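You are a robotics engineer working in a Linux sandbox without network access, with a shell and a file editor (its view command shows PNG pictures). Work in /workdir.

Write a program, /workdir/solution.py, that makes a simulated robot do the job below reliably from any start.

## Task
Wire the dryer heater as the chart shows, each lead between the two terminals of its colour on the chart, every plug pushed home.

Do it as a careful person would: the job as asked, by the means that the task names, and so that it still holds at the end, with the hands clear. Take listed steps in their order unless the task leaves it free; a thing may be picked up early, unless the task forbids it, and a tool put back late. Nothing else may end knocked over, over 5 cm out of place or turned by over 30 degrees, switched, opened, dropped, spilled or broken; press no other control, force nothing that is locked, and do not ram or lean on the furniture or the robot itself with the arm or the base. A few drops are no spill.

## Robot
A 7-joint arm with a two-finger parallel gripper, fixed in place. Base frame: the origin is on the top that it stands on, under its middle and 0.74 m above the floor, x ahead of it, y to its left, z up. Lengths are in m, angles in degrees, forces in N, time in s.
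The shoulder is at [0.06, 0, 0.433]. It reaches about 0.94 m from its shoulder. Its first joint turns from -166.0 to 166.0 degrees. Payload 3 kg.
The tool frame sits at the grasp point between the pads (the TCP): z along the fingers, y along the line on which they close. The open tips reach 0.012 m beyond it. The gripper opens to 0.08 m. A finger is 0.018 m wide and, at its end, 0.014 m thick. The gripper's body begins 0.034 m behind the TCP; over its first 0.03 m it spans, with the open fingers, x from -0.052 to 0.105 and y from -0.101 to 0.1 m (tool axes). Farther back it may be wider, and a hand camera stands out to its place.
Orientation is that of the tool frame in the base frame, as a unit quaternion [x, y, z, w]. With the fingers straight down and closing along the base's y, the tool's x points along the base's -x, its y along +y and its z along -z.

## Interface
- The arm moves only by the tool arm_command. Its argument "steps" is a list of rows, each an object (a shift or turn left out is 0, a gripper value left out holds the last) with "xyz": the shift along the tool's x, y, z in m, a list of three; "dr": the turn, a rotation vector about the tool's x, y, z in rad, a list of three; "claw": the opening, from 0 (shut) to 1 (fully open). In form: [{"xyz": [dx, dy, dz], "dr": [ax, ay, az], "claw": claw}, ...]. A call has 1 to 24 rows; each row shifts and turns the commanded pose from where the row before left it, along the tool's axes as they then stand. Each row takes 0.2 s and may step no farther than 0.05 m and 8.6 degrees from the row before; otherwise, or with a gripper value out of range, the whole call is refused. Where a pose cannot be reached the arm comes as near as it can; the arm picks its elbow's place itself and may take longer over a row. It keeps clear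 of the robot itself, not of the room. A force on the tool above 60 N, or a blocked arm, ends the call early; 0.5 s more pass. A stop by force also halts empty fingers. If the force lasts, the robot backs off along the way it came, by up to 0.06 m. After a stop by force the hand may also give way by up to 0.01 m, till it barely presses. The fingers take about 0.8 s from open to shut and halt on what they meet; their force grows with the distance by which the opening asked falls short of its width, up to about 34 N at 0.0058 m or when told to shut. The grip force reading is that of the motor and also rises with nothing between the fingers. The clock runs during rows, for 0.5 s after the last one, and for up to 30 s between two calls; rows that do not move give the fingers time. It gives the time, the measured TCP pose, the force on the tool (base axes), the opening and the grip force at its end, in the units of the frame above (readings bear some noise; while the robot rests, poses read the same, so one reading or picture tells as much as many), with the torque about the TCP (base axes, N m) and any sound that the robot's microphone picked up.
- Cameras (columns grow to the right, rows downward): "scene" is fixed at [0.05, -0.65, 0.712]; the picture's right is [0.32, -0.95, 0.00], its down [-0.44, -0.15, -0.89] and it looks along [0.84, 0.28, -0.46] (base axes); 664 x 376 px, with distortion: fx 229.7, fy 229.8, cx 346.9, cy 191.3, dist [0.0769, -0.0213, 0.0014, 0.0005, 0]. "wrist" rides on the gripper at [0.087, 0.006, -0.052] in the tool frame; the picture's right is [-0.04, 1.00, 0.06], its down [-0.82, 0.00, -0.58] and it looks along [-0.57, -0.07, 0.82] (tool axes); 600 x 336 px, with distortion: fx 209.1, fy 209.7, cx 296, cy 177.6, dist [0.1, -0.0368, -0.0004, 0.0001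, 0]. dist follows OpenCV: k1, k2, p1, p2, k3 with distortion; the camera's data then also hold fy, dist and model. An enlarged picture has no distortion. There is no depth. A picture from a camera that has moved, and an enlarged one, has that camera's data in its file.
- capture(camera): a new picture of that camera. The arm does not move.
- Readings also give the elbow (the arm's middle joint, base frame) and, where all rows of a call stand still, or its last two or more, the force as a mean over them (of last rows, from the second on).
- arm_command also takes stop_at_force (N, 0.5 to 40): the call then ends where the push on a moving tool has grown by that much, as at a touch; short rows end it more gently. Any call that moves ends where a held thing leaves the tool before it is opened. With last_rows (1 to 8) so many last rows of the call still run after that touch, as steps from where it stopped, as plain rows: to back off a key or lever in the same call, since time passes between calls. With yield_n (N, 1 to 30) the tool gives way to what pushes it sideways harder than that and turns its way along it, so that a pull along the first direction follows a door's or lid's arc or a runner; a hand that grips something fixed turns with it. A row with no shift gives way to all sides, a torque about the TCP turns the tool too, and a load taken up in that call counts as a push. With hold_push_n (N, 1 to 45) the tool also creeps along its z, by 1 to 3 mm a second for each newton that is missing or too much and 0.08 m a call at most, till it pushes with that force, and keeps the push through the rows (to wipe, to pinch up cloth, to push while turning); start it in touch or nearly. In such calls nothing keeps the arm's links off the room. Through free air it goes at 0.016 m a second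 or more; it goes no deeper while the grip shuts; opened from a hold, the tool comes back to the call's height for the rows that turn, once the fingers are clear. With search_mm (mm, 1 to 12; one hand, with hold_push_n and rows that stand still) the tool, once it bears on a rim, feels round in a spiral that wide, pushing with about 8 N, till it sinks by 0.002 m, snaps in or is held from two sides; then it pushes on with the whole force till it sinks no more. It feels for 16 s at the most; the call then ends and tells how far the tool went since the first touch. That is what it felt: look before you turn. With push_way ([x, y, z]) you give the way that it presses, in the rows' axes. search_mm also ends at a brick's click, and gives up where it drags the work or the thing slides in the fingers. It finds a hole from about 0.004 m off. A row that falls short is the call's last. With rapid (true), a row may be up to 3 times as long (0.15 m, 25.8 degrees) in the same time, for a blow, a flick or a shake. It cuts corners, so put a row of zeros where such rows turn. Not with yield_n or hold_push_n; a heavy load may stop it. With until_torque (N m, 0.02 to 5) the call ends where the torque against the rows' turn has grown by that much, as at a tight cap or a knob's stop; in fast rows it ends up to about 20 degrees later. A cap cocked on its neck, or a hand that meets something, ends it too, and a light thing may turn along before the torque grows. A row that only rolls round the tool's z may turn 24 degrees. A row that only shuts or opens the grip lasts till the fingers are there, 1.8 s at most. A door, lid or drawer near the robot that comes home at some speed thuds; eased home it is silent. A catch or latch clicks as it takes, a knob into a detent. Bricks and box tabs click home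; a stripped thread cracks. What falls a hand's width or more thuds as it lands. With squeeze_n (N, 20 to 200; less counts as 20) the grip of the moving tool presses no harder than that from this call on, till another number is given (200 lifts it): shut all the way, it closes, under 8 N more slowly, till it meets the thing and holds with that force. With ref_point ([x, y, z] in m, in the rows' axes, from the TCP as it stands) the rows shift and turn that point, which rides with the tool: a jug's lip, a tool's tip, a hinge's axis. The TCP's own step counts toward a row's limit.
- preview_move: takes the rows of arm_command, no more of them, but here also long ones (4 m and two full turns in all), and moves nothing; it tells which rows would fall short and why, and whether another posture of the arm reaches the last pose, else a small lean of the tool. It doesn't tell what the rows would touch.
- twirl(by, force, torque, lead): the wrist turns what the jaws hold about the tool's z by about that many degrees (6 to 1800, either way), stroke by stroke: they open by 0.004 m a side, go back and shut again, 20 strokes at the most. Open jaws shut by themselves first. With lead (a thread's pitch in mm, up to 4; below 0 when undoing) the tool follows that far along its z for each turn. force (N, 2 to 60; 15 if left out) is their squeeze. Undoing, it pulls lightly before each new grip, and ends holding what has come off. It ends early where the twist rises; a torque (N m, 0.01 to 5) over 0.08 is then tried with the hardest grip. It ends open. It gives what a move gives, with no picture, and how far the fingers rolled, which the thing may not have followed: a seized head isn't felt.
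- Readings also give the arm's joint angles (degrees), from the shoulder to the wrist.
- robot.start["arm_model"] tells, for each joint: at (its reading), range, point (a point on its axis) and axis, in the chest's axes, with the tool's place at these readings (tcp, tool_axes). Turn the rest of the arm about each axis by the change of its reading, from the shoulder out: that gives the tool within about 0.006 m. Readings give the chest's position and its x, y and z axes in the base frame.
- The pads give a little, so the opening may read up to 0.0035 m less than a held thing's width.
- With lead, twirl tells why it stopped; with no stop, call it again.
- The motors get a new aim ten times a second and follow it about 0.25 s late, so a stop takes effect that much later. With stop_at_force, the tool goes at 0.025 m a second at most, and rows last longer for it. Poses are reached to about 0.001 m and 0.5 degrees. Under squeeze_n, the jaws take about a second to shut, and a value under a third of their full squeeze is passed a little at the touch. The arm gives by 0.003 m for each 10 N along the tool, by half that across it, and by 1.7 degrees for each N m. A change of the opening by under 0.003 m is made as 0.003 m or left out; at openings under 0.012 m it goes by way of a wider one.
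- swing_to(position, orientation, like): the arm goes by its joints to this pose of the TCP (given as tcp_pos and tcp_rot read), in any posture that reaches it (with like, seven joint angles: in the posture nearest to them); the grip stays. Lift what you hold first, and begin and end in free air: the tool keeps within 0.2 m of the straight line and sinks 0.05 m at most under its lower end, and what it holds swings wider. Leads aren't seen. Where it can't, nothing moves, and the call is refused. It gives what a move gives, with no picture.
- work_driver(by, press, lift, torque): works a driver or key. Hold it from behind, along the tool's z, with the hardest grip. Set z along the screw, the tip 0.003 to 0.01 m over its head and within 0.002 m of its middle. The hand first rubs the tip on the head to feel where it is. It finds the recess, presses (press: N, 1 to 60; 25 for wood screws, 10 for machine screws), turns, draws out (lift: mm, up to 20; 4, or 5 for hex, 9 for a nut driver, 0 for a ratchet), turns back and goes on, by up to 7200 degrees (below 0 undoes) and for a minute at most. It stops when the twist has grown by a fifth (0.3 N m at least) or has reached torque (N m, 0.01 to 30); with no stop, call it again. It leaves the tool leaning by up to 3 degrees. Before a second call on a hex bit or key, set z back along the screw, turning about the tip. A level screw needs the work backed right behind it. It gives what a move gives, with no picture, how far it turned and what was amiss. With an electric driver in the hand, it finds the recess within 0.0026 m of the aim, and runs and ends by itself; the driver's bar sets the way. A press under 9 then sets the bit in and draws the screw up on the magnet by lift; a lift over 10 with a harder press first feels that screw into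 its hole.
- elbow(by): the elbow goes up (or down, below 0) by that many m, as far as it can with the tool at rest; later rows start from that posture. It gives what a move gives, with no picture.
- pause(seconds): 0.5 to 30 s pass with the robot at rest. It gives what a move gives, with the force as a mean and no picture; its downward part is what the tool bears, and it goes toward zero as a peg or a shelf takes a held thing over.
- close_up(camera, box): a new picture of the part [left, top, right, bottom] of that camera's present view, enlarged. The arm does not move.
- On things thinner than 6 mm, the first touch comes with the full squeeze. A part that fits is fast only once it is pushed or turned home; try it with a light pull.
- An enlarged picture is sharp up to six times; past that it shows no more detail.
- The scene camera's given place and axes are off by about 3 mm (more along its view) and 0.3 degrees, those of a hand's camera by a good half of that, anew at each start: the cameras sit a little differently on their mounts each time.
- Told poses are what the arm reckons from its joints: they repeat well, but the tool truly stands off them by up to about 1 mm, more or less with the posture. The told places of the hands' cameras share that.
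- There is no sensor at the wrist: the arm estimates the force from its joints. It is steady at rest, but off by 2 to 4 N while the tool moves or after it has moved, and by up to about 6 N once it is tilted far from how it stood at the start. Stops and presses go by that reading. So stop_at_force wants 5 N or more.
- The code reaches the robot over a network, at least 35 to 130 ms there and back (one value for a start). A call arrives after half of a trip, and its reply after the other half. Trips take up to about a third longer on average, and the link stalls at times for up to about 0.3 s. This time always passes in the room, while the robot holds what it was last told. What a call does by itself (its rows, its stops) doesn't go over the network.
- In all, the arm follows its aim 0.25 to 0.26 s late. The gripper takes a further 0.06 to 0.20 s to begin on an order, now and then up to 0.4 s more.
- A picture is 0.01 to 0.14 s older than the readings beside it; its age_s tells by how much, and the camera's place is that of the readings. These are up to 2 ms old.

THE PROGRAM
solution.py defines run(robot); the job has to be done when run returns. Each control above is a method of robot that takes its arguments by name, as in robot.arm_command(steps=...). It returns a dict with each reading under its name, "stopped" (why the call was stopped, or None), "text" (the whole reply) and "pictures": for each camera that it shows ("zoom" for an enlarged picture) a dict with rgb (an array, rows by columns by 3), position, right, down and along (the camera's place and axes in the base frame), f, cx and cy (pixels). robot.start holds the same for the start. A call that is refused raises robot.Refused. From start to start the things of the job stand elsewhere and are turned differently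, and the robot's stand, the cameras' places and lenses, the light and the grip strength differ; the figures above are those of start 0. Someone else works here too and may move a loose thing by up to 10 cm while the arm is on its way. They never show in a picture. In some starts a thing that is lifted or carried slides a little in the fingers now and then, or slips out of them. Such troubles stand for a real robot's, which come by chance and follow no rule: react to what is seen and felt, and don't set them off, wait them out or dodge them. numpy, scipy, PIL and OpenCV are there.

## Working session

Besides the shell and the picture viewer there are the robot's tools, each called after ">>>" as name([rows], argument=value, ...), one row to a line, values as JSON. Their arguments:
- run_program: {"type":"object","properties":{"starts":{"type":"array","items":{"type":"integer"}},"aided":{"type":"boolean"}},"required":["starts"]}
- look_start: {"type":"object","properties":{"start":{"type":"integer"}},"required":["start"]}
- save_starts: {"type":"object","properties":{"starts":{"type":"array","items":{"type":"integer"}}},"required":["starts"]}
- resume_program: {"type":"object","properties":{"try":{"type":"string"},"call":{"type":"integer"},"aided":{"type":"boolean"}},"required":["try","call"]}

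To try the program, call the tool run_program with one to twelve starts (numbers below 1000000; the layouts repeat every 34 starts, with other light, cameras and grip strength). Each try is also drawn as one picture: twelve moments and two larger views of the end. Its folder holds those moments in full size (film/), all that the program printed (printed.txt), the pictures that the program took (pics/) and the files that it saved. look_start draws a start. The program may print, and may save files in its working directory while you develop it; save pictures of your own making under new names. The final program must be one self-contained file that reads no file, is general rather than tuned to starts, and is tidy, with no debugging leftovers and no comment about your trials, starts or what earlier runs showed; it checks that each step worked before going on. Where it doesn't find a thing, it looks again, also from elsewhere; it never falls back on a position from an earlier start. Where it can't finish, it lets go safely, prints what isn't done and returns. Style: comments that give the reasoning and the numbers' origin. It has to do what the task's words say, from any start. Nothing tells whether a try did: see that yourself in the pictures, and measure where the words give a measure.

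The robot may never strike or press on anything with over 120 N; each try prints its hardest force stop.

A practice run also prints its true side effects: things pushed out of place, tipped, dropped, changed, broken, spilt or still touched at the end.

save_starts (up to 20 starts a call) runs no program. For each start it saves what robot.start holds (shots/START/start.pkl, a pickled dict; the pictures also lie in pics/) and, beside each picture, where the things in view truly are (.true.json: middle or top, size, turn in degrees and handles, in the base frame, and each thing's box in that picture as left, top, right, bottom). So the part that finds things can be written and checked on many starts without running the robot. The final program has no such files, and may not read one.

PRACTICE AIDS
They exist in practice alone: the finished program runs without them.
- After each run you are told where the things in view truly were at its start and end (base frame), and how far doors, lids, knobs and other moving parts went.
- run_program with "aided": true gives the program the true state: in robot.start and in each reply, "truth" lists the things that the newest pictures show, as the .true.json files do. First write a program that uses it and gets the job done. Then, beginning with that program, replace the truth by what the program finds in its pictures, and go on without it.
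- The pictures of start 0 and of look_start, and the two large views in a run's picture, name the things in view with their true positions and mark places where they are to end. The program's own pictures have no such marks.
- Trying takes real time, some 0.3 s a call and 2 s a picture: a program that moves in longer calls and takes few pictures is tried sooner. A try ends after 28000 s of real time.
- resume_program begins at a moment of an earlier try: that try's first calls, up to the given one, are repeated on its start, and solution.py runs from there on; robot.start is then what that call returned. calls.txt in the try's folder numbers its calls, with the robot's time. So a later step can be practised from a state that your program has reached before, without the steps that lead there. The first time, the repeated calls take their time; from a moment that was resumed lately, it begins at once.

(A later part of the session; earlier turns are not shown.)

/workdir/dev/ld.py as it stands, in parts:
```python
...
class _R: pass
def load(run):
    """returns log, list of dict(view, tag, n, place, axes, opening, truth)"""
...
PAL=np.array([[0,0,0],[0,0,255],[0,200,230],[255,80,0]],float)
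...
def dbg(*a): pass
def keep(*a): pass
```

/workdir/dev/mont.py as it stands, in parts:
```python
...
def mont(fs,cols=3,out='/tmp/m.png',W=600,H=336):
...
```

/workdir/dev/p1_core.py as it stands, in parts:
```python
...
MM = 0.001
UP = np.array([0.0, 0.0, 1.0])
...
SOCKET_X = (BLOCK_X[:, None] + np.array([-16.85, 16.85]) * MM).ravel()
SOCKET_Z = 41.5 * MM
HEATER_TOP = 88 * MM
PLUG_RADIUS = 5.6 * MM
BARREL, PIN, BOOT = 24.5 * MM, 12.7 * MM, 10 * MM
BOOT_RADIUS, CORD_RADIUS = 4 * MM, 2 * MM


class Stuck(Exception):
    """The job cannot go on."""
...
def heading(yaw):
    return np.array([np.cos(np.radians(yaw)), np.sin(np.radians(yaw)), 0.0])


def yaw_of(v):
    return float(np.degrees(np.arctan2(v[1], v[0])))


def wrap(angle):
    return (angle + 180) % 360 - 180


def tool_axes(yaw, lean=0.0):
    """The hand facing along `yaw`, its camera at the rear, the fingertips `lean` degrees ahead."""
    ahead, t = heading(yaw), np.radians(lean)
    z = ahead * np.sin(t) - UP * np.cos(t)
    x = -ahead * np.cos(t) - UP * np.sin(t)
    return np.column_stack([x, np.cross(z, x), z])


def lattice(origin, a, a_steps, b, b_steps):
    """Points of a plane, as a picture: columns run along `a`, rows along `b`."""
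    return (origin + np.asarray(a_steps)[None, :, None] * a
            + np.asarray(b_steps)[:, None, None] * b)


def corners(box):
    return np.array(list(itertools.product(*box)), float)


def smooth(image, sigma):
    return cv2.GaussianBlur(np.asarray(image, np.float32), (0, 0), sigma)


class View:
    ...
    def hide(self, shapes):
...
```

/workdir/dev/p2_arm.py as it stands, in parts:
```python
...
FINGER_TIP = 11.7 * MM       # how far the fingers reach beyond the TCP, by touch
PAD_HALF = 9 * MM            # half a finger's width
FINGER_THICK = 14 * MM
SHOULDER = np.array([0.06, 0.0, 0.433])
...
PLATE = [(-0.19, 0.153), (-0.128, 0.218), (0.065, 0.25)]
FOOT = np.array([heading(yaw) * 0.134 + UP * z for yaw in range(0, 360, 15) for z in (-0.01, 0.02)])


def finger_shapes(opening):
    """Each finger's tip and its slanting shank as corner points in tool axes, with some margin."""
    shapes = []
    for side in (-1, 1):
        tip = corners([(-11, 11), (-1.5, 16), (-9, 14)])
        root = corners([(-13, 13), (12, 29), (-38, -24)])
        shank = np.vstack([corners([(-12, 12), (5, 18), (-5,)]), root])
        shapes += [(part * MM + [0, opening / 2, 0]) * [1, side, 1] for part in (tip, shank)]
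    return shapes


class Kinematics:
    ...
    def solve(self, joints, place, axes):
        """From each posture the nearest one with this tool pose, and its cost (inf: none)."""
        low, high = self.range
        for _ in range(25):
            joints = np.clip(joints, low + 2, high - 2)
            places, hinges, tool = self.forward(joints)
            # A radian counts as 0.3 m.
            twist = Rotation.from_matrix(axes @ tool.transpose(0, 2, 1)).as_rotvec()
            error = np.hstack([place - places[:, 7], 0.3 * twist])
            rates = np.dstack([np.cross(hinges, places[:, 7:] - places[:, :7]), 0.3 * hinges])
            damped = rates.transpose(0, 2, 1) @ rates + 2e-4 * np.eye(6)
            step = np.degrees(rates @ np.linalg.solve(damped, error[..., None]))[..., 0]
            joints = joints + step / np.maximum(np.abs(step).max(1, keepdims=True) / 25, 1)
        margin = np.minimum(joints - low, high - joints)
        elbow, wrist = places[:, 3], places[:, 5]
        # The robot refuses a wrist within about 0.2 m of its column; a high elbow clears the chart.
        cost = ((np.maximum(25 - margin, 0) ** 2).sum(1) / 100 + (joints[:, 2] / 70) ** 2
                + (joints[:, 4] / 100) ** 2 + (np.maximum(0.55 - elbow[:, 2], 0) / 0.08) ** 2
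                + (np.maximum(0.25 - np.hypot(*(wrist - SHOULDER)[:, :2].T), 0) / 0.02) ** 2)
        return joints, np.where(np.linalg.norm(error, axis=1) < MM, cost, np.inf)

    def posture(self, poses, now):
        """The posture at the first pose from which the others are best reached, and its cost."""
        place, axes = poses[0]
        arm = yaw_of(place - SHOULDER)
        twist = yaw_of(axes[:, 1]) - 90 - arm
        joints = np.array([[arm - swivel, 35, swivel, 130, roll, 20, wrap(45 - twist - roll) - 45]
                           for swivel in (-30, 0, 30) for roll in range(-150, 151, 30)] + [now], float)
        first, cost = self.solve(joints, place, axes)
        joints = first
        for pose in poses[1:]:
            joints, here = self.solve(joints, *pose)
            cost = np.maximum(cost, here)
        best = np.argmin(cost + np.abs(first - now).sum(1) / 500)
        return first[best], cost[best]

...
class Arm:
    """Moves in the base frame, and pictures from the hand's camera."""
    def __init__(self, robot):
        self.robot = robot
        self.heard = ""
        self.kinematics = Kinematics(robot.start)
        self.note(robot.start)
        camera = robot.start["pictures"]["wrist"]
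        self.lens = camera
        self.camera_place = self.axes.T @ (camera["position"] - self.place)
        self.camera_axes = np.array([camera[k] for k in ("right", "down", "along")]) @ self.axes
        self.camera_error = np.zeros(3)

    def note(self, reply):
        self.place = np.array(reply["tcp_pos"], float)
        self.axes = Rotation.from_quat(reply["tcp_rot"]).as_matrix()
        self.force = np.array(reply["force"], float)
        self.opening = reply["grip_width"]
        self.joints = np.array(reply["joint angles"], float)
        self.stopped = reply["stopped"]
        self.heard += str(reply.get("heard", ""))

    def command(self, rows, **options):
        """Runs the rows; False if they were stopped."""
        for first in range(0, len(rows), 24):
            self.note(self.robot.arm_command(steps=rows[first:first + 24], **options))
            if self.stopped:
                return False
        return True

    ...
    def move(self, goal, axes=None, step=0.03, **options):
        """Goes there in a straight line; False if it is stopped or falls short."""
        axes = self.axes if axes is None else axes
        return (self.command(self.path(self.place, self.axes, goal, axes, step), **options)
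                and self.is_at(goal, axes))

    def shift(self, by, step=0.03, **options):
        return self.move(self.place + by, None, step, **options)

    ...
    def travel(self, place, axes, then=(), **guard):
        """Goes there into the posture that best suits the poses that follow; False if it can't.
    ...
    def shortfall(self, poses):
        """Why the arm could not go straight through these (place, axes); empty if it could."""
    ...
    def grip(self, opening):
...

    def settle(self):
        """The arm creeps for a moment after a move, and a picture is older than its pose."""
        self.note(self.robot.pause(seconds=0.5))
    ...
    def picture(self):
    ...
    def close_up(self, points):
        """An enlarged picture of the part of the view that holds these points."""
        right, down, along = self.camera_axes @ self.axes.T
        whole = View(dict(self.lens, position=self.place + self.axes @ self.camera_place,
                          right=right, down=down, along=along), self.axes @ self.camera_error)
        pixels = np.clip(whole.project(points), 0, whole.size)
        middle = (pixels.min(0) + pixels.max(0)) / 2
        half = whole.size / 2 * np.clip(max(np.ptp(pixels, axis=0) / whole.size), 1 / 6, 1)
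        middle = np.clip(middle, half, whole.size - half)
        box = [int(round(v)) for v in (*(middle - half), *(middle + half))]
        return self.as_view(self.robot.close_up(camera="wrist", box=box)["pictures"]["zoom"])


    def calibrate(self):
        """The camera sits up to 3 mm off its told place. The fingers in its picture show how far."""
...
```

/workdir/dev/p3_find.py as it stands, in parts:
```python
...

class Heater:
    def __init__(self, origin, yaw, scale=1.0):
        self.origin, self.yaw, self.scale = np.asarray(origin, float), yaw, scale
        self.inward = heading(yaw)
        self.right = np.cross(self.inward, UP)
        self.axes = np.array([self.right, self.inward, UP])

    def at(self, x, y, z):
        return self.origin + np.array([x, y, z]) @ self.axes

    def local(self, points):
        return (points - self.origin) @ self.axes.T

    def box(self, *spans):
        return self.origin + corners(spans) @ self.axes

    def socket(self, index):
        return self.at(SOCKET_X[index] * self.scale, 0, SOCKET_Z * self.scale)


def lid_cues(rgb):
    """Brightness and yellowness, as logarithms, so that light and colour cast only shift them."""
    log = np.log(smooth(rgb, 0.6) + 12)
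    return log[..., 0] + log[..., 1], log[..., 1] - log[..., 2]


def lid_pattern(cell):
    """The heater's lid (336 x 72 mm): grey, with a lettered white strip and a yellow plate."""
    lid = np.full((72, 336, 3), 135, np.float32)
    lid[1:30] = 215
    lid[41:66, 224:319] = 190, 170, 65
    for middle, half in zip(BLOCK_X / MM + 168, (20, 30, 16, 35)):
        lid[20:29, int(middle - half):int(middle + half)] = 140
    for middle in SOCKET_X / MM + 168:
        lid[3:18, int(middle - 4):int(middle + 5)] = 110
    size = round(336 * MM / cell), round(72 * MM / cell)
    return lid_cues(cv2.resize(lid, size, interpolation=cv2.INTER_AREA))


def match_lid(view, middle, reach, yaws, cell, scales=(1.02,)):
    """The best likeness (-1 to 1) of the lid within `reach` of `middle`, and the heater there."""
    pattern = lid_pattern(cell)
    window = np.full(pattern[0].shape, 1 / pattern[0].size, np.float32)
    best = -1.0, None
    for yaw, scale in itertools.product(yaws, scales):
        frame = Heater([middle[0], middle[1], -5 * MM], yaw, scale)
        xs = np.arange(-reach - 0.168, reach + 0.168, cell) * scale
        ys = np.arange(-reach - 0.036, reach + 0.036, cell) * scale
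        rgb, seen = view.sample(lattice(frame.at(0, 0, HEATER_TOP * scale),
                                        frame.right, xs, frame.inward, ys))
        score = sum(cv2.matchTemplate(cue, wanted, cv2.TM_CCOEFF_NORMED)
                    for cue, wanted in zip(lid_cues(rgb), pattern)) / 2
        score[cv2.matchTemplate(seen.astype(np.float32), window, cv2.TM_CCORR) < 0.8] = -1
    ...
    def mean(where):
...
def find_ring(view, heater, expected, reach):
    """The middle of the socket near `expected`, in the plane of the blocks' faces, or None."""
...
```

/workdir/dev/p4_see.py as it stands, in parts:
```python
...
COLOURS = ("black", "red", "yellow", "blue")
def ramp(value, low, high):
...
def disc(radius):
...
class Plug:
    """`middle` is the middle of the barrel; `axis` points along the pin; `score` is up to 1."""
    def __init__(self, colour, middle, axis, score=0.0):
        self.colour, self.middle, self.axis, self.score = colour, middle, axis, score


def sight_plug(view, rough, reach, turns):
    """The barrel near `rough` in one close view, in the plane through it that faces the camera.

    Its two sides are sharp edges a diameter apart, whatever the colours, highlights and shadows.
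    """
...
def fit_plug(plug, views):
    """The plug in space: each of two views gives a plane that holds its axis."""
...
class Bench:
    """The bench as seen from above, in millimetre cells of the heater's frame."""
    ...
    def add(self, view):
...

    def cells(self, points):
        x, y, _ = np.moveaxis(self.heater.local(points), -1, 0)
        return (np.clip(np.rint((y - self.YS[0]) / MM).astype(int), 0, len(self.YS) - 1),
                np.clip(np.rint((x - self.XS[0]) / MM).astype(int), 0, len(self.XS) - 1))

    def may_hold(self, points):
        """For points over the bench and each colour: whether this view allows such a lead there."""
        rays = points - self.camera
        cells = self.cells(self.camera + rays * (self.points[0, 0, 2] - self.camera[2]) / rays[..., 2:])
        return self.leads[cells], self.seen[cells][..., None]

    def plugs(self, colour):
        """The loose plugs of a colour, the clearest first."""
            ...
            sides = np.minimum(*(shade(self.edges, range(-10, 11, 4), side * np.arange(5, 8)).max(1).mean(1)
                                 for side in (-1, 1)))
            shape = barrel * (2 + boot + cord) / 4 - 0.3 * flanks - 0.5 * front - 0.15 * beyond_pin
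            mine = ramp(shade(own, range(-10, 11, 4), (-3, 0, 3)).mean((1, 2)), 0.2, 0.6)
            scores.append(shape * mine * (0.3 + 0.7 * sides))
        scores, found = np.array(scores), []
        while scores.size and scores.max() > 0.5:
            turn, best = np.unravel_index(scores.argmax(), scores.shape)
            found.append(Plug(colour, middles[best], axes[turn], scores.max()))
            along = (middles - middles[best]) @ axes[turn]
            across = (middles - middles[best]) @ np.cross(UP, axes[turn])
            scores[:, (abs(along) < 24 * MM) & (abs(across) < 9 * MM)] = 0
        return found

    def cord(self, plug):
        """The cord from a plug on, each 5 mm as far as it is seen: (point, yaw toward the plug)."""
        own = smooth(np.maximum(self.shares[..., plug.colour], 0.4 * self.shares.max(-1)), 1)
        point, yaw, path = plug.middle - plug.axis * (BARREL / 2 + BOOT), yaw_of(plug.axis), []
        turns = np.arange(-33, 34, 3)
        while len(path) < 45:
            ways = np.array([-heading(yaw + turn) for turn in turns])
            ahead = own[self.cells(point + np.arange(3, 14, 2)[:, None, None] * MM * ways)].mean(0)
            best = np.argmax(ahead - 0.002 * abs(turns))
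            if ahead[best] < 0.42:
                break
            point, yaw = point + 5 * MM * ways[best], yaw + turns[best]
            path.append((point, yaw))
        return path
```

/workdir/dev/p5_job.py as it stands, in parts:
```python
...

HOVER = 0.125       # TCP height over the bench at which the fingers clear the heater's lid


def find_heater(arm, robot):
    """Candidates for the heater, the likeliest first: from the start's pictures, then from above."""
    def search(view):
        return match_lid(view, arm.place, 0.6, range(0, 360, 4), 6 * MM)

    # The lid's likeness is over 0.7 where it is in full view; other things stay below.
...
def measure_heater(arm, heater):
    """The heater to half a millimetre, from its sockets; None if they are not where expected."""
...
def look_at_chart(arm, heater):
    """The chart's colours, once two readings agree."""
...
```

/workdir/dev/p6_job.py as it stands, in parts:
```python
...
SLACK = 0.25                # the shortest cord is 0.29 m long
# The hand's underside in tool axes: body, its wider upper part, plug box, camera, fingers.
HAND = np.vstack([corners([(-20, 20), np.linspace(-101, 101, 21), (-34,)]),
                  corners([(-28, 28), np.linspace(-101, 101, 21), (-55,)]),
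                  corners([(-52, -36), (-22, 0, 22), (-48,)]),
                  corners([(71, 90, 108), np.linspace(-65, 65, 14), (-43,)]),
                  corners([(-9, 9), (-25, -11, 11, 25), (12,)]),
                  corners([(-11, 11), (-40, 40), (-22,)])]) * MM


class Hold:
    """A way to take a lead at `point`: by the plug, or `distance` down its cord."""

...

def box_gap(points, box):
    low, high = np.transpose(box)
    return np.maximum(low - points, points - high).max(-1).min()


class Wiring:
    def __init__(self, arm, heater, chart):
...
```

```bash
cd /workdir; grep -h "^  push\|^PUSH" runs/017_start1/dbg.txt | awk '{printf "%s %s | ", $2,$3} /PUSH/{print ""}' | sed -n '1,2p;7p'; python3 - <<'EOF'
import pickle,json
L=pickle.load(open('/workdir/runs/017_start1/log.pkl','rb'))
for e in L:
    if 'reply' in e and 'snap' in str(e['reply'].get('heard')): print(e['reply']['text']);break
print(set(str(e['reply'].get('heard')) for r in ('017_start1','017_start6','017_start17','017_start43') for e in pickle.load(open(f'/workdir/runs/{r}/log.pkl','rb')) if 'reply' in e))
import re
print(set(re.sub(r'-?[\d.]+','N',str(e['reply'].get('stopped'))) for r in ('017_start1','017_start6','017_start17','017_start43','016_start0') for e in pickle.load(open(f'/workdir/runs/{r}/log.pkl','rb')) if 'reply' in e))
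EOF
python3 -c "
import json;print(json.dumps(json.load(open('/workdir/shots/3/pics/000_scene.true.json')))[:1500])"
```

```text
5.5 -1.0 | 5.5 6.8 | 8.3 7.5 | 8.9 15.1 | 10.1 19.8 | 11.5 24.8 | 14.7 25.6 | 14.7 26N | 
6.2 0.1 | 6.2 6.4 | 6.2 14.1 | 6.3 23.9 | 9.4 27.8 | 9.4 28N | 
8.2 0.7 | 8.2 6.3 | 8.3 12.7 | 8.8 17.0 | 10.8 20.6 | 13.6 21.4 | 13.6 21N | 
time: 267.7
tcp_pos: [0.3359, -0.0092, 0.0491]
tcp_rot: [-0.65, 0.76, 0.007, 0.007]
force: [-2.5, -25.5, -1.6]
moment: [0.05, 0.01, -0.06]
grip_width: 0.0103
finger_force: 36.0
joint angles: [9.5, 37.0, -17.7, 164.1, -31.4, -22.8, -56.5]
elbow: [0.314, 0.0171, 0.6379]
joints allow a turn about the tool's z of: [260.0, -180.0]
chest position: [0.0, 0.0002, 0.4329]
chest axes: [[1.0, 0.0, 0.0], [0.0, 1.0, 0.0], [0.0, 0.0, 1.0]]
heard: snap
{'thud', 'snap', 'None', 'pop'}
{'the force on the tool passed its limit at N N (the readings are from after the stop); the commanded pose is now the measured one', 'stopped in row N: it sank and bears again, or is held from two sides; the commanded pose is now the measured one', 'None', "stopped in row N: the force on the tool changed by as much as was asked; the commanded pose now lies on the row's line, as far along as the tool got"}
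{"time_s": 0.0, "things": [{"name": "yellow lead", "centre": [0.378, -0.053, 0.001], "corners": [[0.403, -0.107, 0.0], [0.394, 0.026, 0.004], [0.339, 0.018, 0.004], [0.367, -0.109, 0.0]], "top_z": 0.004, "box": [432, 256, 490, 312]}, {"name": "yellow plug", "centre": [0.336, 0.039, 0.004], "size": [0.011, 0.011, 0.047], "yaw": 9.0, "tilt": 90, "foot_top_z": [-0.002, 0.009], "box": [423, 247, 434, 261]}, {"name": "yellow plug", "centre": [0.391, 0.048, 0.004], "size": [0.011, 0.011, 0.047], "yaw": 9.0, "tilt": 90, "foot_top_z": [-0.002, 0.01], "box": [443, 242, 456, 257]}, {"name": "black lead", "centre": [0.493, -0.063, 0.001], "corners": [[0.5, -0.126, 0.0], [0.531, -0.113, 0.0], [0.494, 0.018, 0.004], [0.441, 0.0, 0.004]], "top_z": 0.004, "box": [481, 256, 556, 312]}, {"name": "black plug", "centre": [0.434, 0.02, 0.004], "size": [0.011, 0.011, 0.047], "yaw": 19.0, "tilt": 90, "foot_top_z": [-0.002, 0.009], "box": [465, 249, 482, 264]}, {"name": "black plug", "centre": [0.487, 0.038, 0.004], "size": [0.011, 0.011, 0.047], "yaw": 19.0, "tilt": 90, "foot_top_z": [-0.002, 0.009], "box": [483, 243, 501, 257]}, {"name": "red lead", "centre": [0.606, -0.088, 0.002], "corners": [[0.624, -0.145, 0.0], [0.639, -0.014, 0.004], [0.584, -0.01, 0.004], [0.584, -0.141, 0.003]], "top_z": 0.004, "box": [545, 261, 615, 318]}, {"name": "red plug", "centre": [0.585, 0.011, 0.004], "size": [0.011, 0.011, 0.047], "yaw": -3.0, "tilt": 88, "foot_top_z": [-0.003, 0.011], "box": [532, 247, 546, 263
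```

```bash
cd /workdir; cut -c1-400 runs/017_start43/printed.txt; tail -3 runs/017_start43/calls.txt | cut -c1-300; ls runs/017_start43/film | head -30 | tr '\n' ' '; du -sh runs; df -h /workdir | tail -1; grep -h "pop\|thud" runs/017*/dbg.txt | cut -c1-200
```

```text
seated 8 rounds 13
real 705 cpu 33
452 613.9 s swing_to
453 614.9 s pause
454 615.0 s close_up
00_0s.png 01_23s.png 02_58s.png 03_84s.png 04_106s.png 05_157s.png 06_196s.png 07_273s.png 08_340s.png 09_421s.png 10_579s.png 11_615s.png 465M	runs
/dev/vda        252G  2.0G   80G   3% /
   #428 arm_c 6 565.8 [0.5964, -0.0226, 0.0766] [-0.3, 0.1, -0.1] 0.0028 [-3, 38, 0, 125, 0, 16, -96] pop stopped in row 5: the force on the tool changed by as much as was asked; the commanded pos
   #460 arm_c 8 627.2 [0.5277, -0.0993, 0.2268] [0.5, 0.0, -1.0] 0.04 [44, 16, -53, 140, 26, 31, 82] thud 
```

```bash
cd /workdir; mkdir -p dev/old1; cp dev/p[0-9]*.py dev/old1/; python3 - <<'EOF'
import re
def sub(f,a,b,cnt=1):
    s=open(f).read(); assert s.count(a)>=1,(f,a); open(f,'w').write(s.replace(a,b) if cnt==0 else s.replace(a,b,cnt))
sub('dev/p1_core.py','BOOT_RADIUS, CORD_RADIUS = 4 * MM, 2 * MM\n','CORD_RADIUS = 2 * MM\nCORD = 0.29                 # a cord\'s least length\n')
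sub('dev/p2_arm.py','''        joints = np.array([[arm - swivel, 35, swivel, 130, roll, 20, wrap(45 - twist - roll) - 45]
                           for swivel in (-30, 0, 30) for roll in range(-150, 151, 30)] + [now], float)
        first, cost = self.solve(joints, place, axes)''','''        guesses = [[arm - swivel, bend, swivel, 140, roll, 25, wrap(45 - twist - roll) - 45]
                   for swivel in (-30, 0, 30) for bend in (-25, 35) for roll in range(-150, 151, 30)]
        first, cost = self.solve(np.array(guesses + [now], float), place, axes)''')
sub('dev/p2_arm.py','''FOOT = np.array''','''FOOT = np.array''')
sub('dev/p2_arm.py','''

def finger_shapes''','''
# The hand's underside in tool axes: body, its wider upper part, plug box, camera, fingers.
HAND = np.vstack([corners([(-20, 20), np.linspace(-101, 101, 21), (-34,)]),
                  corners([(-28, 28), np.linspace(-101, 101, 21), (-55,)]),
                  corners([(-52, -36), (-22, 0, 22), (-48,)]),
                  corners([(71, 90, 108), np.linspace(-65, 65, 14), (-43,)]),
                  corners([(-9, 9), (-25, -11, 11, 25), (12,)]),
                  corners([(-11, 11), (-40, 40), (-22,)])]) * MM


def finger_shapes''')
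sub('dev/p2_arm.py','''(-0.01, 0.02)])

# The hand''','''(-0.01, 0.02)])
# The hand''')
sub('dev/p2_arm.py','''["zoom"])


    def calibrate''','''["zoom"])

    def calibrate''')
sub('dev/p3_find.py','''class Heater:
    def __init__(self, origin, yaw, scale=1.0):''','''HOVER = 0.125       # TCP height over the bench at which the fingers clear the heater's lid
CARRY = 0.08        # the same for the blocks and the plugs in them


class Heater:
    """Its frame; the colour that each socket is to get (`chart`); those filled (`seated`)."""

    def __init__(self, origin, yaw, scale=1.0):''')
sub('dev/p3_find.py','''        self.axes = np.array([self.right, self.inward, UP])
''','''        self.axes = np.array([self.right, self.inward, UP])
        self.level = self.origin[2]
        self.chart, self.seated = [], set()
''')
sub('dev/p3_find.py','''        return self.at(SOCKET_X[index] * self.scale, 0, SOCKET_Z * self.scale)
''','''        return self.at(SOCKET_X[index] * self.scale, 0, SOCKET_Z * self.scale)

    def over(self, place, height=HOVER):
        return np.array([place[0], place[1], self.level + height])

    def open_sockets(self, colour):
        return [k for k in range(8) if self.chart[k] == colour and k not in self.seated]

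    def anchor(self, colour):
        """Where the cord leaves the plug that is already in, if one is."""
        for index in self.seated:
            if self.chart[index] == colour:
                return self.socket(index) - self.inward * (BARREL + BOOT) * self.scale
        return None

    def solids(self):
        """Boxes in the heater's frame: the row of blocks, the body, the seated plugs."""
        boxes = [[(-0.158, 0.158), (0, 0.02), (0.027, 0.056)],
                 [(-0.17, 0.17), (0.02, 0.095), (0, HEATER_TOP + MM)]]
        boxes += [[(SOCKET_X[k] - 0.007, SOCKET_X[k] + 0.007), (-BARREL - BOOT, 0),
                   (SOCKET_Z - 0.006, SOCKET_Z + 0.006)] for k in self.seated]
        return np.array(boxes) * self.scale

    def fixtures(self):
        """What must not be taken for a loose lead in a picture."""
        return [self.box(*box) for box in self.solids()] + [corners(PLATE), FOOT]

    def room(self, place, axes):
        """The hand's least distance from the heater, the chart behind it and the robot's plate."""
        hand = place + HAND @ axes.T
        local = self.local(hand)
        # The hand comes from above, so it cannot get under anything either.
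        gaps = [box_gap(local, [x, y, (-1, z[1])]) for x, y, z in self.solids()]
        return min(*gaps, 0.085 - local[:, 1].max(), box_gap(hand, [*PLATE[:2], (-1, 1)]))
''')
sub('dev/p1_core.py','''def smooth(''','''def box_gap(points, box):
    low, high = np.transpose(box)
    return np.maximum(low - points, points - high).max(-1).min()


def smooth(''')
sub('dev/p5_job.py','''HOVER = 0.125       # TCP height over the bench at which the fingers clear the heater's lid


''','')
sub('dev/p2_arm.py','''def finger_shapes''','''def reach_of(place):
    return np.hypot(*(place - SHOULDER)[..., :2].T)


def finger_shapes''')
sub('dev/p2_arm.py','np.hypot(*(wrist - SHOULDER)[:, :2].T)','reach_of(wrist)')
sub('dev/p4_see.py','''        self.colour, self.middle, self.axis, self.score = colour, middle, axis, score
''','''        self.colour, self.middle, self.axis, self.score = colour, middle, axis, score
        self.cord = []

    def side(self):
        """The leads keep their U shape: 1 if its other leg lies to this plug's right, else -1."""
        return 1 if sum(yaw - self.cord[0][1] for _, yaw in self.cord[:45]) > 0 else -1
''')
s=open('dev/p4_see.py').read()
s=s[:s.index('    def cord(self, plug):')]+'''    def trace(self, colour, point, yaw):
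        """A cord from a plug's rear on, each 5 mm as far as it is seen: (point, yaw toward it)."""
        own = smooth(np.maximum(self.shares[..., colour], 0.4 * self.shares.max(-1)), 1)
        turns, path = np.arange(-33, 34, 3), []
        while len(path) < 75:
            ways = np.array([-heading(yaw + turn) for turn in turns])
            ahead = own[self.cells(point + np.arange(3, 14, 2)[:, None, None] * MM * ways)].mean(0)
            best = np.argmax(ahead - 0.002 * abs(turns))
            if ahead[best] < 0.42:
                break
            point, yaw = point + 5 * MM * ways[best], yaw + turns[best]
            path.append((point, yaw))
        return path

    def hidden_plugs(self, colour):
        """Where the cord from a seated plug leads: a guess for when its other plug is not seen."""
        anchor = self.heater.anchor(colour)
        path = [] if anchor is None else self.trace(colour, self.behind(anchor), self.heater.yaw)
        if len(path) < 20:
            return []
        end, yaw = path[-1]
        plug = Plug(colour, end - heading(yaw) * max(CORD - 5 * MM * len(path), 0), -heading(yaw))
        plug.cord = [(point, yaw + 180) for point, yaw in reversed(path)]
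        return [plug]
'''
s=s.replace('''            found.append(Plug(colour, middles[best], axes[turn], scores.max()))
''','''            plug = Plug(colour, middles[best], axes[turn], scores.max())
            rear = plug.middle - plug.axis * (BARREL / 2 + BOOT)
            plug.cord = self.trace(colour, rear, yaw_of(plug.axis))
            found.append(plug)
''')
s=s.replace('''    def may_hold(self, points):
        """For points over the bench and each colour: whether this view allows such a lead there."""
        rays = points - self.camera
        cells = self.cells(self.camera + rays * (self.points[0, 0, 2] - self.camera[2]) / rays[..., 2:])
        return self.leads[cells], self.seen[cells][..., None]
''','''    def behind(self, points):
        """The spots of the map against which points over the bench are seen."""
        rays = points - self.camera
        return self.camera + rays * (self.points[0, 0, 2] - self.camera[2]) / rays[..., 2:]

    def may_hold(self, points):
        """For points over the bench: which colours of lead show there; whether they are seen."""
        cells = self.cells(self.behind(points))
        return self.leads[cells], self.seen[cells][..., None]
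''')
s=s.replace('''    def cells(self, points):''','''    def drop_specks(self):
        """A plug's shadow, or a lit patch between shadows, is under 45 mm long; a lead is not."""
        for lead in np.moveaxis(self.leads, -1, 0):
            # Growing by 5 mm joins a cord's pieces where another one crosses it.
            labels, _ = ndimage.label(cv2.dilate(lead.astype(np.uint8), disc(5)))
            for label, box in enumerate(ndimage.find_objects(labels), 1):
                if np.hypot(*np.subtract(lead[box].shape, 10)) < 45:
                    lead[box] &= labels[box] != label

    def cells(self, points):''')
open('dev/p4_see.py','w').write(s)
EOF
rm dev/p6_job.py; cat > dev/p6_plan.py <<'EOF'


# ---------------------------------------------------------------- choosing the next move

GRIP_BEHIND = 2.5 * MM      # from the barrel's middle, so that the pads stay off the socket's block
# A springy cord lets its free plug rest this far to the side of the seated one. Nearer, the plug
# is pushed up to the heater and under its own cord; farther off, it is drawn along.
SPREAD = 0.12, 0.19


class Hold:
    """A way to take a lead at `point`: by the plug, or `distance` down its cord.

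    `way` is the yaw toward the pin there. The hand faces `skew` off that, backward if near 180.
    """

    def __init__(self, plug, point, way, distance, skew, lean):
        self.plug, self.point, self.way, self.distance = plug, point, way, distance
        self.skew, self.lean, self.yaw = skew, lean, way + skew
        self.axes = tool_axes(self.yaw, lean)
        self.slant = wrap(2 * skew) / 2
        self.direct = distance == 0 and abs(skew) < 90
        # Shutting pads turn a skew plug straight; the opening leaves 3.5 mm on each side of it.
        slant = np.radians(abs(self.slant))
        self.opening = 2 * (PAD_HALF * np.tan(slant) + PLUG_RADIUS / np.cos(slant) + 3.5 * MM)
        self.cost = self.clutter = self.tries = 0

    def place(self, level):
        """The TCP with the fingertips at this height, over the hold."""
        lean = np.radians(self.lean)
        depth = FINGER_TIP * np.cos(lean) + PAD_HALF * abs(np.sin(lean))
        place = self.point - heading(self.yaw) * (depth - PLUG_RADIUS) * np.tan(lean)
        return np.array([place[0], place[1], level + depth])


def plug_holds(plug):
    return [Hold(plug, plug.middle - plug.axis * GRIP_BEHIND, yaw_of(plug.axis), 0, skew + back, lean)
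            for skew in range(-30, 31, 10) for back in (0, 180) for lean in (0, 10, -10)]


def cord_holds(plug):
    """Holds on the half of the cord that is nearer to this plug."""
    holds = []
    for count, (point, way) in enumerate(plug.cord[::2]):
        distance = np.linalg.norm(plug.cord[0][0] - plug.middle) + 0.01 * count
        if 0.03 < distance < CORD / 2:
            holds += [Hold(plug, point, way, distance, skew + back, lean)
                      for skew in (0, -20, 20, -40, 40) for back in (0, 180) for lean in (0, 12, -20)]
    return holds


class Planner:
    """Surveys the bench and weighs the moves. A cost of 1 is about the trouble of an extra move."""

    def __init__(self, arm, heater):
        self.arm, self.heater = arm, heater
        self.bench = Bench(heater)
        self.plugs, self.clearances, self.tried = [], [], []

    def survey(self, x, y):
        """Looks down from over (x, y) before the heater; whether all loose plugs are clearly seen."""
        arm, heater = self.arm, self.heater
        # With this lean the fingers are seen against the heater and hide none of the bench.
        axes = tool_axes(heater.yaw, -25)
        place = heater.at(x, y, 0.39) - axes @ arm.camera_place
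        # The arm is at ease from 0.3 to 0.65 m before its shoulder.
        place += heading(yaw_of(place - SHOULDER)) * (np.clip(reach_of(place), 0.3, 0.65) - reach_of(place))
        arm.travel(place, axes)
        arm.settle()
        self.bench = bench = Bench(heater, self.bench.front)
        wanted = {colour: len(heater.open_sockets(colour)) for colour in range(len(COLOURS))
                  if heater.open_sockets(colour)}
        side = np.sign(heater.local(SHOULDER)[0])
        for middle in (x, x + 0.3 * side, x - 0.3 * side):
            keep('survey', (middle - x, sorted(heater.seated)))
            view = arm.close_up(heater.box((middle - 0.17, middle + 0.17), (-0.3, 0.04), (0,)))
            bench.add(view.hide(heater.fixtures()))
            self.plugs = [plug for colour in wanted for plug in bench.plugs(colour)[:wanted[colour]]]
            complete = sum(plug.score > 0.7 for plug in self.plugs) == sum(wanted.values())
            if complete:
                break
        self.plugs += [plug for colour in wanted for plug in bench.hidden_plugs(colour)]
        dbg('SURVEY', *[f'{COLOURS[p.colour][:3]}{(heater.local(p.middle)[:2] / MM).round()}{wrap(yaw_of(p.axis) - heater.yaw):.0f}/{p.score:.2f}' for p in self.plugs], 'front', round(bench.front, 3))
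        bench.drop_specks()
        self.clearances = [ndimage.distance_transform_edt(~np.delete(bench.leads, colour, -1).any(-1)) * MM
                           for colour in range(len(COLOURS))]
        return complete

    def clutter(self, hold, maps):
        """How much cord (1: one right across a finger) is where the fingers come down and shut."""
        heater = self.heater
        reach = hold.opening / 2 + FINGER_THICK
        across = np.arange(-reach, reach, 2 * MM)
        offsets = lattice(0, heading(hold.yaw), np.arange(-10, 11, 2) * MM, hold.axes[:, 1], across)
        points = np.array([heater.over(hold.point, z) + offsets for z in np.arange(3, 44, 5) * MM])
        # A cord can only be where each view that sees the place shows its colour.
        shown, seen = map(np.array, zip(*(bench.may_hold(points) for bench in maps)))
        cords = shown.any(0) & (shown | ~seen).all(0)
        own = CORD_RADIUS if hold.distance else PLUG_RADIUS
        beside = abs(offsets @ heading(hold.way + 90)) > own + 2.5 * MM
        between = (abs(across) < hold.opening / 2 + 3 * MM)[:, None]
        lying = cords[0].any(-1) * beside * np.where(between, 2, 0.5)
        # A wired lead's cord hangs in the air; between the fingers it would catch above the pads.
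        wired = sorted({heater.chart[index] for index in heater.seated} - {hold.plug.colour})
        hanging = cords[1:][..., wired].any((0, -1)) * np.where(between, 1.5, 0.2)
        return (lying + hanging).sum() / 15

    def rate(self, holds, maps):
        """The holds for which the hand has room, the best first."""
        rated = []
        for hold in holds:
            place = hold.place(self.heater.level)
            room = self.heater.room(place, hold.axes)
            if room < 4 * MM or not 0.15 < reach_of(place) < 0.76:
                continue
            hold.clutter = self.clutter(hold, maps)
            hold.cost = (0.35 * (hold.slant / 30) ** 2 + abs(hold.lean) / 100
                         + 0.4 * (wrap(hold.yaw - self.heater.yaw) / 180) ** 2
                         + 0.4 * ramp(room, 12 * MM, 4 * MM) + 0.8 * hold.clutter
                         + (not hold.direct) + 5 * hold.distance + 2 * max(0.8 - hold.plug.score, 0))
            # A lead that still lies where it was tried before calls for another hold.
            for earlier in self.tried:
                if earlier.plug.colour == hold.plug.colour and np.linalg.norm(earlier.point - hold.point) < 0.015:
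                    hold.tries += 1
                    hold.cost += 0.7 + 0.7 * (abs(wrap(earlier.yaw - hold.yaw)) < 8)
            rated.append(hold)
        return sorted(rated, key=lambda hold: hold.cost)

    def mate(self, plug):
        """Where the other end of this plug's lead is."""
        anchor = self.heater.anchor(plug.colour)
        mates = [other.middle for other in self.plugs if other.colour == plug.colour and other is not plug]
        beside = plug.middle + np.cross(plug.axis, UP) * plug.side() * 0.055
        return (mates + [beside])[0] if anchor is None else anchor

    def awkward(self, colour, x, y):
        """The cost of a plug's lying there: near other cords, near the heater, or out of reach."""
        spot = self.heater.at(x, y, 0)
        return (1.5 * ramp(self.clearances[colour][self.bench.cells(spot)], 0.045, 0.01)
                + 0.6 * ramp(y, -0.14, -0.08) * (abs(x) < 0.23)
                + 1.5 * ramp(abs(reach_of(spot) - 0.48), 0.2, 0.28))

    def buries(self, colour, plug):
        """Whether this lead, once wired, would keep the hand from a plug of another lead."""
        heater = self.heater
        x, y, _ = heater.local(plug.middle)
        ends, own = (SOCKET_X[np.equal(heater.chart, c)] * heater.scale for c in (colour, plug.colour))
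        x = np.clip(x, own[0] - SPREAD[1], own[1] + SPREAD[1])
        # Its cord hangs in a loop up to 0.19 m long; the fingers need 0.03 m beside that, and the
        # hand's body, 0.1 m to each side, must stay behind its plugs.
        loop = np.ptp(ends) / 2 * np.sqrt(ramp(y, -0.2, -0.05)) + 0.03
        return plug.colour != colour and (y > -0.21 and abs(x - ends.mean()) < loop
                                          or y > -0.052 and abs(x - ends).min() < 0.11)

    def socket_for(self, plug):
        """The cost of what plugging it in now does to the other plugs, and the best socket."""
        heater, side = self.heater, plug.side()
        sockets = heater.open_sockets(plug.colour)
        if len(sockets) == 1:
            # A lead that is begun is finished first, unless that is very troublesome.
            return -3, sockets[0]
        x, y, _ = heater.local(self.mate(plug))
        buried = sum(self.buries(plug.colour, other) for other in self.plugs)
        options = []
        for index in sockets:
            spread = side * (x - SOCKET_X[index] * heater.scale)
            drawn = np.clip(spread, *SPREAD) - spread
            rest = x + side * drawn, np.clip(np.clip(y, -0.15, -0.09), y - abs(drawn), y + abs(drawn))
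            options.append((buried + 2 * ramp(drawn, 0, 0.08) + abs(drawn)
                            + self.awkward(plug.colour, *rest), index))
        return min(options)

    def spots(self, plug):
        """Where a plug could be laid to be taken anew, the best first: (cost, x, y, its yaw)."""
        heater, spots = self.heater, []
        mate_x, mate_y, _ = heater.local(self.mate(plug))
        anchored = heater.anchor(plug.colour) is not None
        # A loose lead reaches 0.16 m behind its plugs, and only its bend may pass the bench's edge.
        least_y = min(max(self.bench.front + (0.07 if anchored else 0.14), -0.2), -0.08)
        for x, y in itertools.product(np.arange(-0.3, 0.301, 0.015), np.arange(least_y, -0.07, 0.01)):
            spread = plug.side() * (mate_x - x)
            if anchored:
                # It springs round to point away from the cord's bend, 0.13 m behind the other plug.
                yaw = yaw_of([y - mate_y + 0.13, 0.7 * (mate_x - x)])
                unrest = abs(np.clip(spread, *SPREAD) - spread)
            else:
                yaw, unrest = 0, max(0.07 - spread, 0)
            cost = (self.awkward(plug.colour, x, y) + 1.5 * ramp(unrest, 0, 0.1)
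                    + 2 * np.linalg.norm(heater.at(x, y, 0) - plug.middle))
            spots.append((cost, x, y, heater.yaw + yaw))
        return sorted(spots)

    def destination(self, hold):
        """Where to carry a hold so that its plug comes to lie well; None if nowhere is safe."""
        heater, plug = self.heater, hold.plug
        anchor = heater.anchor(plug.colour)
        for (_, x, y, yaw), twist in itertools.product(self.spots(plug)[:150], (0, -30, 30, -60, 60)):
            spot, turn = heater.at(x, y, PLUG_RADIUS), yaw + twist - yaw_of(plug.axis)
            point = spot + Rotation.from_rotvec(UP * np.radians(turn)).apply(hold.point - plug.middle)
            # A short move only bends the cord; a taut cord pulls the other plug out.
            if (np.linalg.norm(spot - plug.middle) < 0.02 + 0.4 * hold.distance
                    or heater.local(point)[1] < self.bench.front + 0.025
                    or not 0.22 < reach_of(point) < 0.72
                    or anchor is not None and np.linalg.norm(point - anchor) > CORD - 0.02 - hold.distance):
                continue
            goal = Hold(plug, point, hold.way + turn, hold.distance, hold.skew - hold.slant, hold.lean)
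            if heater.room(goal.place(heater.level), goal.axes) > 8 * MM:
                return goal
        return None

    def choose(self):
        """The best hold on any loose lead that the arm can take up, or None."""
        arm, heater = self.arm, self.heater
        holds = []
        for plug in self.plugs:
            sequel, _ = self.socket_for(plug)
            for hold in self.rate(plug_holds(plug) * (plug.score > 0) + cord_holds(plug), [self.bench]):
                hold.cost += sequel
                holds.append(hold)
        best = None
        for hold in sorted(holds, key=lambda hold: hold.cost)[:400]:
            if best is not None and hold.cost >= best.cost:
                break
            down = hold.place(heater.level)
            poses = [(heater.over(down), hold.axes), (down, hold.axes)]
            _, strain = arm.kinematics.posture(poses, arm.joints)
            hold.cost += max(strain - 4, 0) / 15
            if (strain < 30 and (best is None or hold.cost < best.cost)
                    and (hold.direct or self.destination(hold))
                    and "no clear posture" not in arm.shortfall(poses)):
                best = hold
        return best
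EOF
cat > dev/p7_wire.py <<'EOF'


# ---------------------------------------------------------------- wiring

TUG = 12        # a pull that no loose lead gives, and twice the force reading's drift
ROUNDS = 40     # eight plugs, with four spare moves for each


class Wiring:
    def __init__(self, arm, heater):
        self.arm, self.heater = arm, heater
        self.planner = Planner(arm, heater)

    # ------------------------------------------------------------ taking a lead

    def look_at(self, point):
        self.arm.settle()
        keep('close', point)
        return self.arm.close_up(point + corners([(-0.045, 0.045), (-0.045, 0.045), (0,)]))

    def refind_cord(self, hold, maps):
        """The hold moved to where all views agree on its cord, which may be off the bench."""
        ray = maps[0].camera - hold.point
        aside, rises = np.arange(-12, 13) * MM, np.arange(-4, 45, 2) * MM
        flat = lattice(hold.point, heading(hold.way), np.arange(-6, 7) * MM, heading(hold.way + 90), aside)
        points = np.array([flat + ray * rise / ray[2] for rise in rises])
        share = np.min([np.where(bench.seen, smooth(bench.shares[..., hold.plug.colour], 1.5), 0.5)
                        [bench.cells(bench.behind(points))].mean(-1) for bench in maps], axis=0)
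        best = np.unravel_index(np.argmax(share - 10 * abs(aside) - 3 * rises[:, None]), share.shape)
        dbg('CORD', round(aside[best[1]] / MM), round(rises[best[0]] / MM), round(float(share[best]), 2))
        if share[best] < 0.25:
            return []
        return [Hold(hold.plug, points[best].mean(0), hold.way, hold.distance, hold.skew, hold.lean)]

    def refind_plug(self, hold, views):
        """The holds of this kind on the plug as two close views show it."""
        plug = fit_plug(hold.plug, views)
        dbg('FIT', (self.heater.local(plug.middle) / MM).round(1), 'yaw %.0f pitch %.1f score %.2f' % (wrap(yaw_of(plug.axis) - self.heater.yaw), np.degrees(plug.axis[2]), plug.score))
        if plug.score < 0.45 or not -2 * MM < plug.middle[2] - self.heater.level < 0.06:
            return []
        hold.plug.middle, hold.plug.axis = plug.middle, plug.axis
        return [other for other in plug_holds(hold.plug) if other.direct == hold.direct]

    def aim(self, hold):
        """Goes over the hold and corrects it from close by; None if the lead isn't there."""
        arm, heater, planner = self.arm, self.heater, self.planner
        down = hold.place(heater.level)
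        above = heater.over(down)
        # A second view, from the side on which the arm is more at ease, gives heights.
        beside = min((above + side * hold.axes[:, 1] for side in (-0.08, 0.08)),
                     key=lambda at: abs(reach_of(at) - 0.5) + (heater.room(at, hold.axes) < 0.01))
        views, maps = [], [planner.bench]
        for place in (beside, above):
            if not arm.travel(place, hold.axes, [(above, hold.axes), (down, hold.axes)]):
                return None
            views.append(self.look_at(hold.point).hide(heater.fixtures()))
            maps.append(Bench(heater, planner.bench.front))
            maps[-1].add(views[-1])
        holds = self.refind_cord(hold, maps) if hold.distance else self.refind_plug(hold, views)
        for better in planner.rate(holds, maps)[:6]:
            dbg('BETTER', better.skew, better.lean, round(better.clutter, 2))
            if better.clutter > hold.clutter + 1 + hold.tries:
                break
            down = better.place(heater.level - 2 * MM)
            if not arm.shortfall([(heater.over(down), better.axes), (down, better.axes)]):
                return better
        return None

    def take(self, hold):
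        """Lowers the fingers till they touch, and shuts them; whether they hold something."""
        arm, heater = self.arm, self.heater
        arm.grip(hold.opening)
        # What lies on other cords is gripped at its own height.
        raised = hold.point[2] - heater.level > PLUG_RADIUS + 5 * MM
        level = hold.point[2] - PLUG_RADIUS - 3 * MM if raised else heater.level - 4 * MM
        if not (arm.move(heater.over(hold.place(0)), hold.axes)
                and arm.move(hold.place(level + 0.032), hold.axes, step=0.02)):
            return False
        # The force reading may drift by the first of these, so an early stop is tried again.
        for force in (6, 9):
            arm.move(hold.place(level), hold.axes, step=3 * MM, stop_at_force=force)
            height = arm.place[2] - hold.place(hold.point[2])[2]
            dbg('TOUCH', ((arm.place - hold.place(heater.level)) / MM).round(1), round(height / MM, 1))
            if height < -1.5 * MM:
                break
        # Fingertips that rest on a cord still reach just below a plug's axis.
        if height > MM * bool(hold.distance):
            return False
        arm.shift(UP * 0.7 * MM)
        arm.grip(0)
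        dbg('GRIP', arm.opening)
        return arm.opening > MM

    def holds_plug(self):
        # The pads give by 1.4 mm; a cord pinched beside the barrel adds over 2 mm.
        return abs(self.arm.opening + 1.4 * MM - 2 * PLUG_RADIUS * self.heater.scale) < 1.3 * MM

    def withdraw(self):
        """Rises with open fingers, feeling for a wired cord that has caught on one of them."""
        arm, heater = self.arm, self.heater
        start = heater.over(arm.place, CARRY)
        arm.move(start, stop_at_force=TUG)
        arm.grip(0.04)
        # A caught cord is taut before the hand is 0.23 m up. It slips off sideways, to one side.
        for aside in (0, 0.1, -0.1, 0.18, -0.18):
            if aside:
                arm.move(start, stop_at_force=TUG)
                if heater.room(start + aside * arm.axes[:, 1], arm.axes) > 4 * MM:
                    arm.shift(aside * arm.axes[:, 1], stop_at_force=TUG)
            arm.move(heater.over(arm.place, 0.23), stop_at_force=TUG)
            if not arm.stopped:
                return
            dbg('SNAG', aside)
        raise Stuck("a cord is caught on a finger")

    def let_go(self):
        """Sets down what is held, if there is room, and withdraws."""
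        arm, heater = self.arm, self.heater
        down = heater.over(arm.place, FINGER_TIP + 5 * MM)
        if MM < arm.opening < 0.018 and heater.room(down, arm.axes) > 4 * MM:
            arm.move(down, step=5 * MM, stop_at_force=8)
        arm.grip(0.025)
        self.withdraw()

    def carry(self, place, axes, then):
        """Carries what is held to over `place`. If the lead is held back, it returns: False."""
        arm, heater = self.arm, self.heater
        start, start_axes = arm.place, arm.axes
        # From beside the heater the way leads out before its corner first.
        out = start - heater.inward * max(heater.local(start)[1] + 0.035, 0)
        if (arm.move(heater.over(start, CARRY), stop_at_force=TUG)
                and arm.move(heater.over(out, CARRY), stop_at_force=TUG)
                and arm.travel(heater.over(place, CARRY), axes, [(then, axes)], stop_at_force=TUG)):
            return True
        dbg('HELD BACK', arm.stopped)
        if arm.stopped:
            arm.travel(heater.over(out, arm.place[2] - heater.level), start_axes, stop_at_force=TUG)
        return False

    def lay_down(self, hold):
        """Brings what is held to where its plug is easy to take."""
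        goal = self.planner.destination(hold)
        if goal is not None and self.arm.opening > MM:
            dbg('LAY', (self.heater.local(goal.point) / MM).round()[:2], round(wrap(goal.yaw - self.heater.yaw)))
            down = goal.place(self.heater.level + 3 * MM)
            self.carry(down, goal.axes, down)
        self.let_go()

    # ------------------------------------------------------------ plugging in

    def push(self, mouth, axes, limit, most):
        """Pushes on until the plug snaps in, the TCP is `limit` past `mouth`, or with `most` N."""
        arm, inward = self.arm, self.heater.inward
        for _ in range(30):
            depth, force = (arm.place - mouth) @ inward, -arm.force @ inward
            dbg('  push %.1f %.1f' % (depth / MM, force), ((arm.place - mouth) @ self.heater.axes.T / MM).round(1)[::2], arm.heard)
            if "snap" in arm.heard or depth > limit or force > most:
                break
            # The arm gives by a third of a millimetre for each newton.
            arm.command([{"xyz": (axes.T @ inward * MM).tolist()}] * (3 if force < most - 12 else 1))
        dbg('PUSH %.1f %.0fN' % (depth / MM, force), arm.heard)
        # Eased off, the hand doesn't spring forward when the fingers open.
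        arm.command([{"xyz": (axes.T @ inward * (arm.force @ inward) * 0.15 * MM).tolist()}] * 2)
        return "snap" in arm.heard

    def plug_in(self, hold, index):
        """Pushes the held plug into its socket; False, still holding it, if it finds no hole."""
        arm, heater, inward = self.arm, self.heater, self.heater.inward
        pitch = np.degrees(np.arcsin(hold.plug.axis[2]))
        ahead = GRIP_BEHIND + (BARREL / 2 + PIN) * heater.scale
        tip = hold.point - tool_axes(hold.yaw, pitch)[:, 0] * ahead
        # The pin's tip in tool axes; the pads have centred it between them.
        tip = arm.axes.T @ (tip - arm.place) * [1, 0, 1]
        axes = tool_axes(heater.yaw, np.clip(hold.lean - pitch, -10, 20))
        mouth = heater.socket(index) - axes @ tip
        before = mouth - inward * 6 * MM

        def entered():
            # The socket begins to resist 5 mm in; a pin that stops well before is on its face.
            return "snap" in arm.heard or (arm.place - mouth) @ inward > 3 * MM

        if not (self.carry(before - inward * 0.01, axes, mouth) and self.holds_plug()
                and arm.move(before, axes, step=0.01)):
            return False
        arm.heard.discard("snap")
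        arm.settle()
        arm.move(mouth + inward * PIN, axes, step=2 * MM, stop_at_force=9)
        dbg('ENTER', index + 1, ((arm.place - mouth) @ heater.axes.T / MM).round(1))
        for reach in (5, 9):
            if not entered() and self.holds_plug():
                arm.command([{}] * 5, hold_push_n=15, search_mm=reach, push_way=(axes.T @ inward).tolist())
                dbg('SEARCH', ((arm.place - mouth) @ heater.axes.T / MM).round(1), str(arm.stopped)[17:30])
        if not (entered() and self.holds_plug()):
            arm.move(before, axes, step=0.01)
            return False
        # The tightest sockets take 42 N, and the reading may be 4 N off.
        if not self.push(mouth, axes, PIN + 5 * MM, MOST):
            self.press_home(index)
        return True

    def press_home(self, index):
        """Pushes on the barrel's rear shoulder, where the pads cannot slide as on its sides."""
        arm, heater = self.arm, self.heater
        axes = tool_axes(heater.yaw)
        # The TCP when the plug is home, with the pads' lower half behind the barrel.
        home = heater.socket(index) + UP * 4 * MM - heater.inward * (BARREL * heater.scale + PAD_HALF)
        arm.grip(20 * MM)
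        if arm.move(home - heater.inward * (PIN + 2 * MM), axes, step=0.01, stop_at_force=TUG):
            arm.grip(6 * MM)
            arm.heard.discard("snap")
            self.push(home, axes, 2.5 * MM, 52)
            dbg('PRESS', arm.opening)

    def leave_socket(self):
        # The fingers open no wider than the gap between two seated plugs allows.
        self.arm.grip(20 * MM)
        self.withdraw()

    def gap(self, index):
        """How far the plug stands out from its socket; None if the socket is seen to be empty."""
        arm, heater = self.arm, self.heater
        socket = heater.socket(index)
        home = Plug(heater.chart[index], socket - heater.inward * BARREL * heater.scale / 2, heater.inward)
        for aside in (0, 0.03, -0.03):
            arm.travel(heater.over(socket) - 0.04 * heater.inward + aside * heater.right, tool_axes(heater.yaw))
            view = self.look_at(home.middle)
            plug = sight_plug(view, home, 12 * MM, (0,))
            dbg('GAP', index + 1, ((plug.middle - home.middle) @ heater.axes.T / MM).round(1), round(plug.score, 2))
            if plug.score > 0.45:
                return (home.middle - plug.middle) @ heater.inward
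            if find_ring(view, heater, socket, 2 * MM) is not None:
                return None
        return 0

    def check(self, sockets):
        """Looks at these plugs, and presses again on any that stands out; those that still do."""
        arm, heater, proud = self.arm, self.heater, set()
        for index in sorted(sockets):
            gap = self.gap(index)
            # A barrel's place along its axis is seen to 3 mm.
            if gap is not None and gap > 3.5 * MM:
                self.press_home(index)
                self.leave_socket()
                gap = self.gap(index)
            if gap is None:
                heater.seated.discard(index)
            elif gap > 3.5 * MM:
                proud.add(index)
        return proud

    # ------------------------------------------------------------ the whole job

    def work_on(self, planned):
        """Plugs in what is held there, or else lays it down better."""
        dbg('HOLD', COLOURS[planned.plug.colour], (self.heater.local(planned.point)[:2] / MM).round(), 'dist', round(planned.distance / MM), 'skew', planned.skew, 'lean', planned.lean, 'cost %.2f clutter %.2f' % (planned.cost, planned.clutter), 'GUESS' * (planned.plug.score == 0))
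        _, index = self.planner.socket_for(planned.plug)
        hold = self.aim(planned)
        if hold is None:
            dbg('FAILED')
            return
        if not self.take(hold):
            dbg('FAILED')
            self.let_go()
        elif hold.direct and self.holds_plug() and self.plug_in(hold, index):
            self.heater.seated.add(index)
            self.leave_socket()
            if "snap" not in self.arm.heard:
                self.check([index])
        else:
            self.lay_down(hold)

    def wire(self):
        """Wires all leads; the sockets that are not done."""
        arm, heater, planner = self.arm, self.heater, self.planner
        for turn in range(ROUNDS):
            # What is hidden from above may show from one side.
            sides = [(-0.15, -0.15), (0.15, -0.15), (0, -0.26)]
            hold = None
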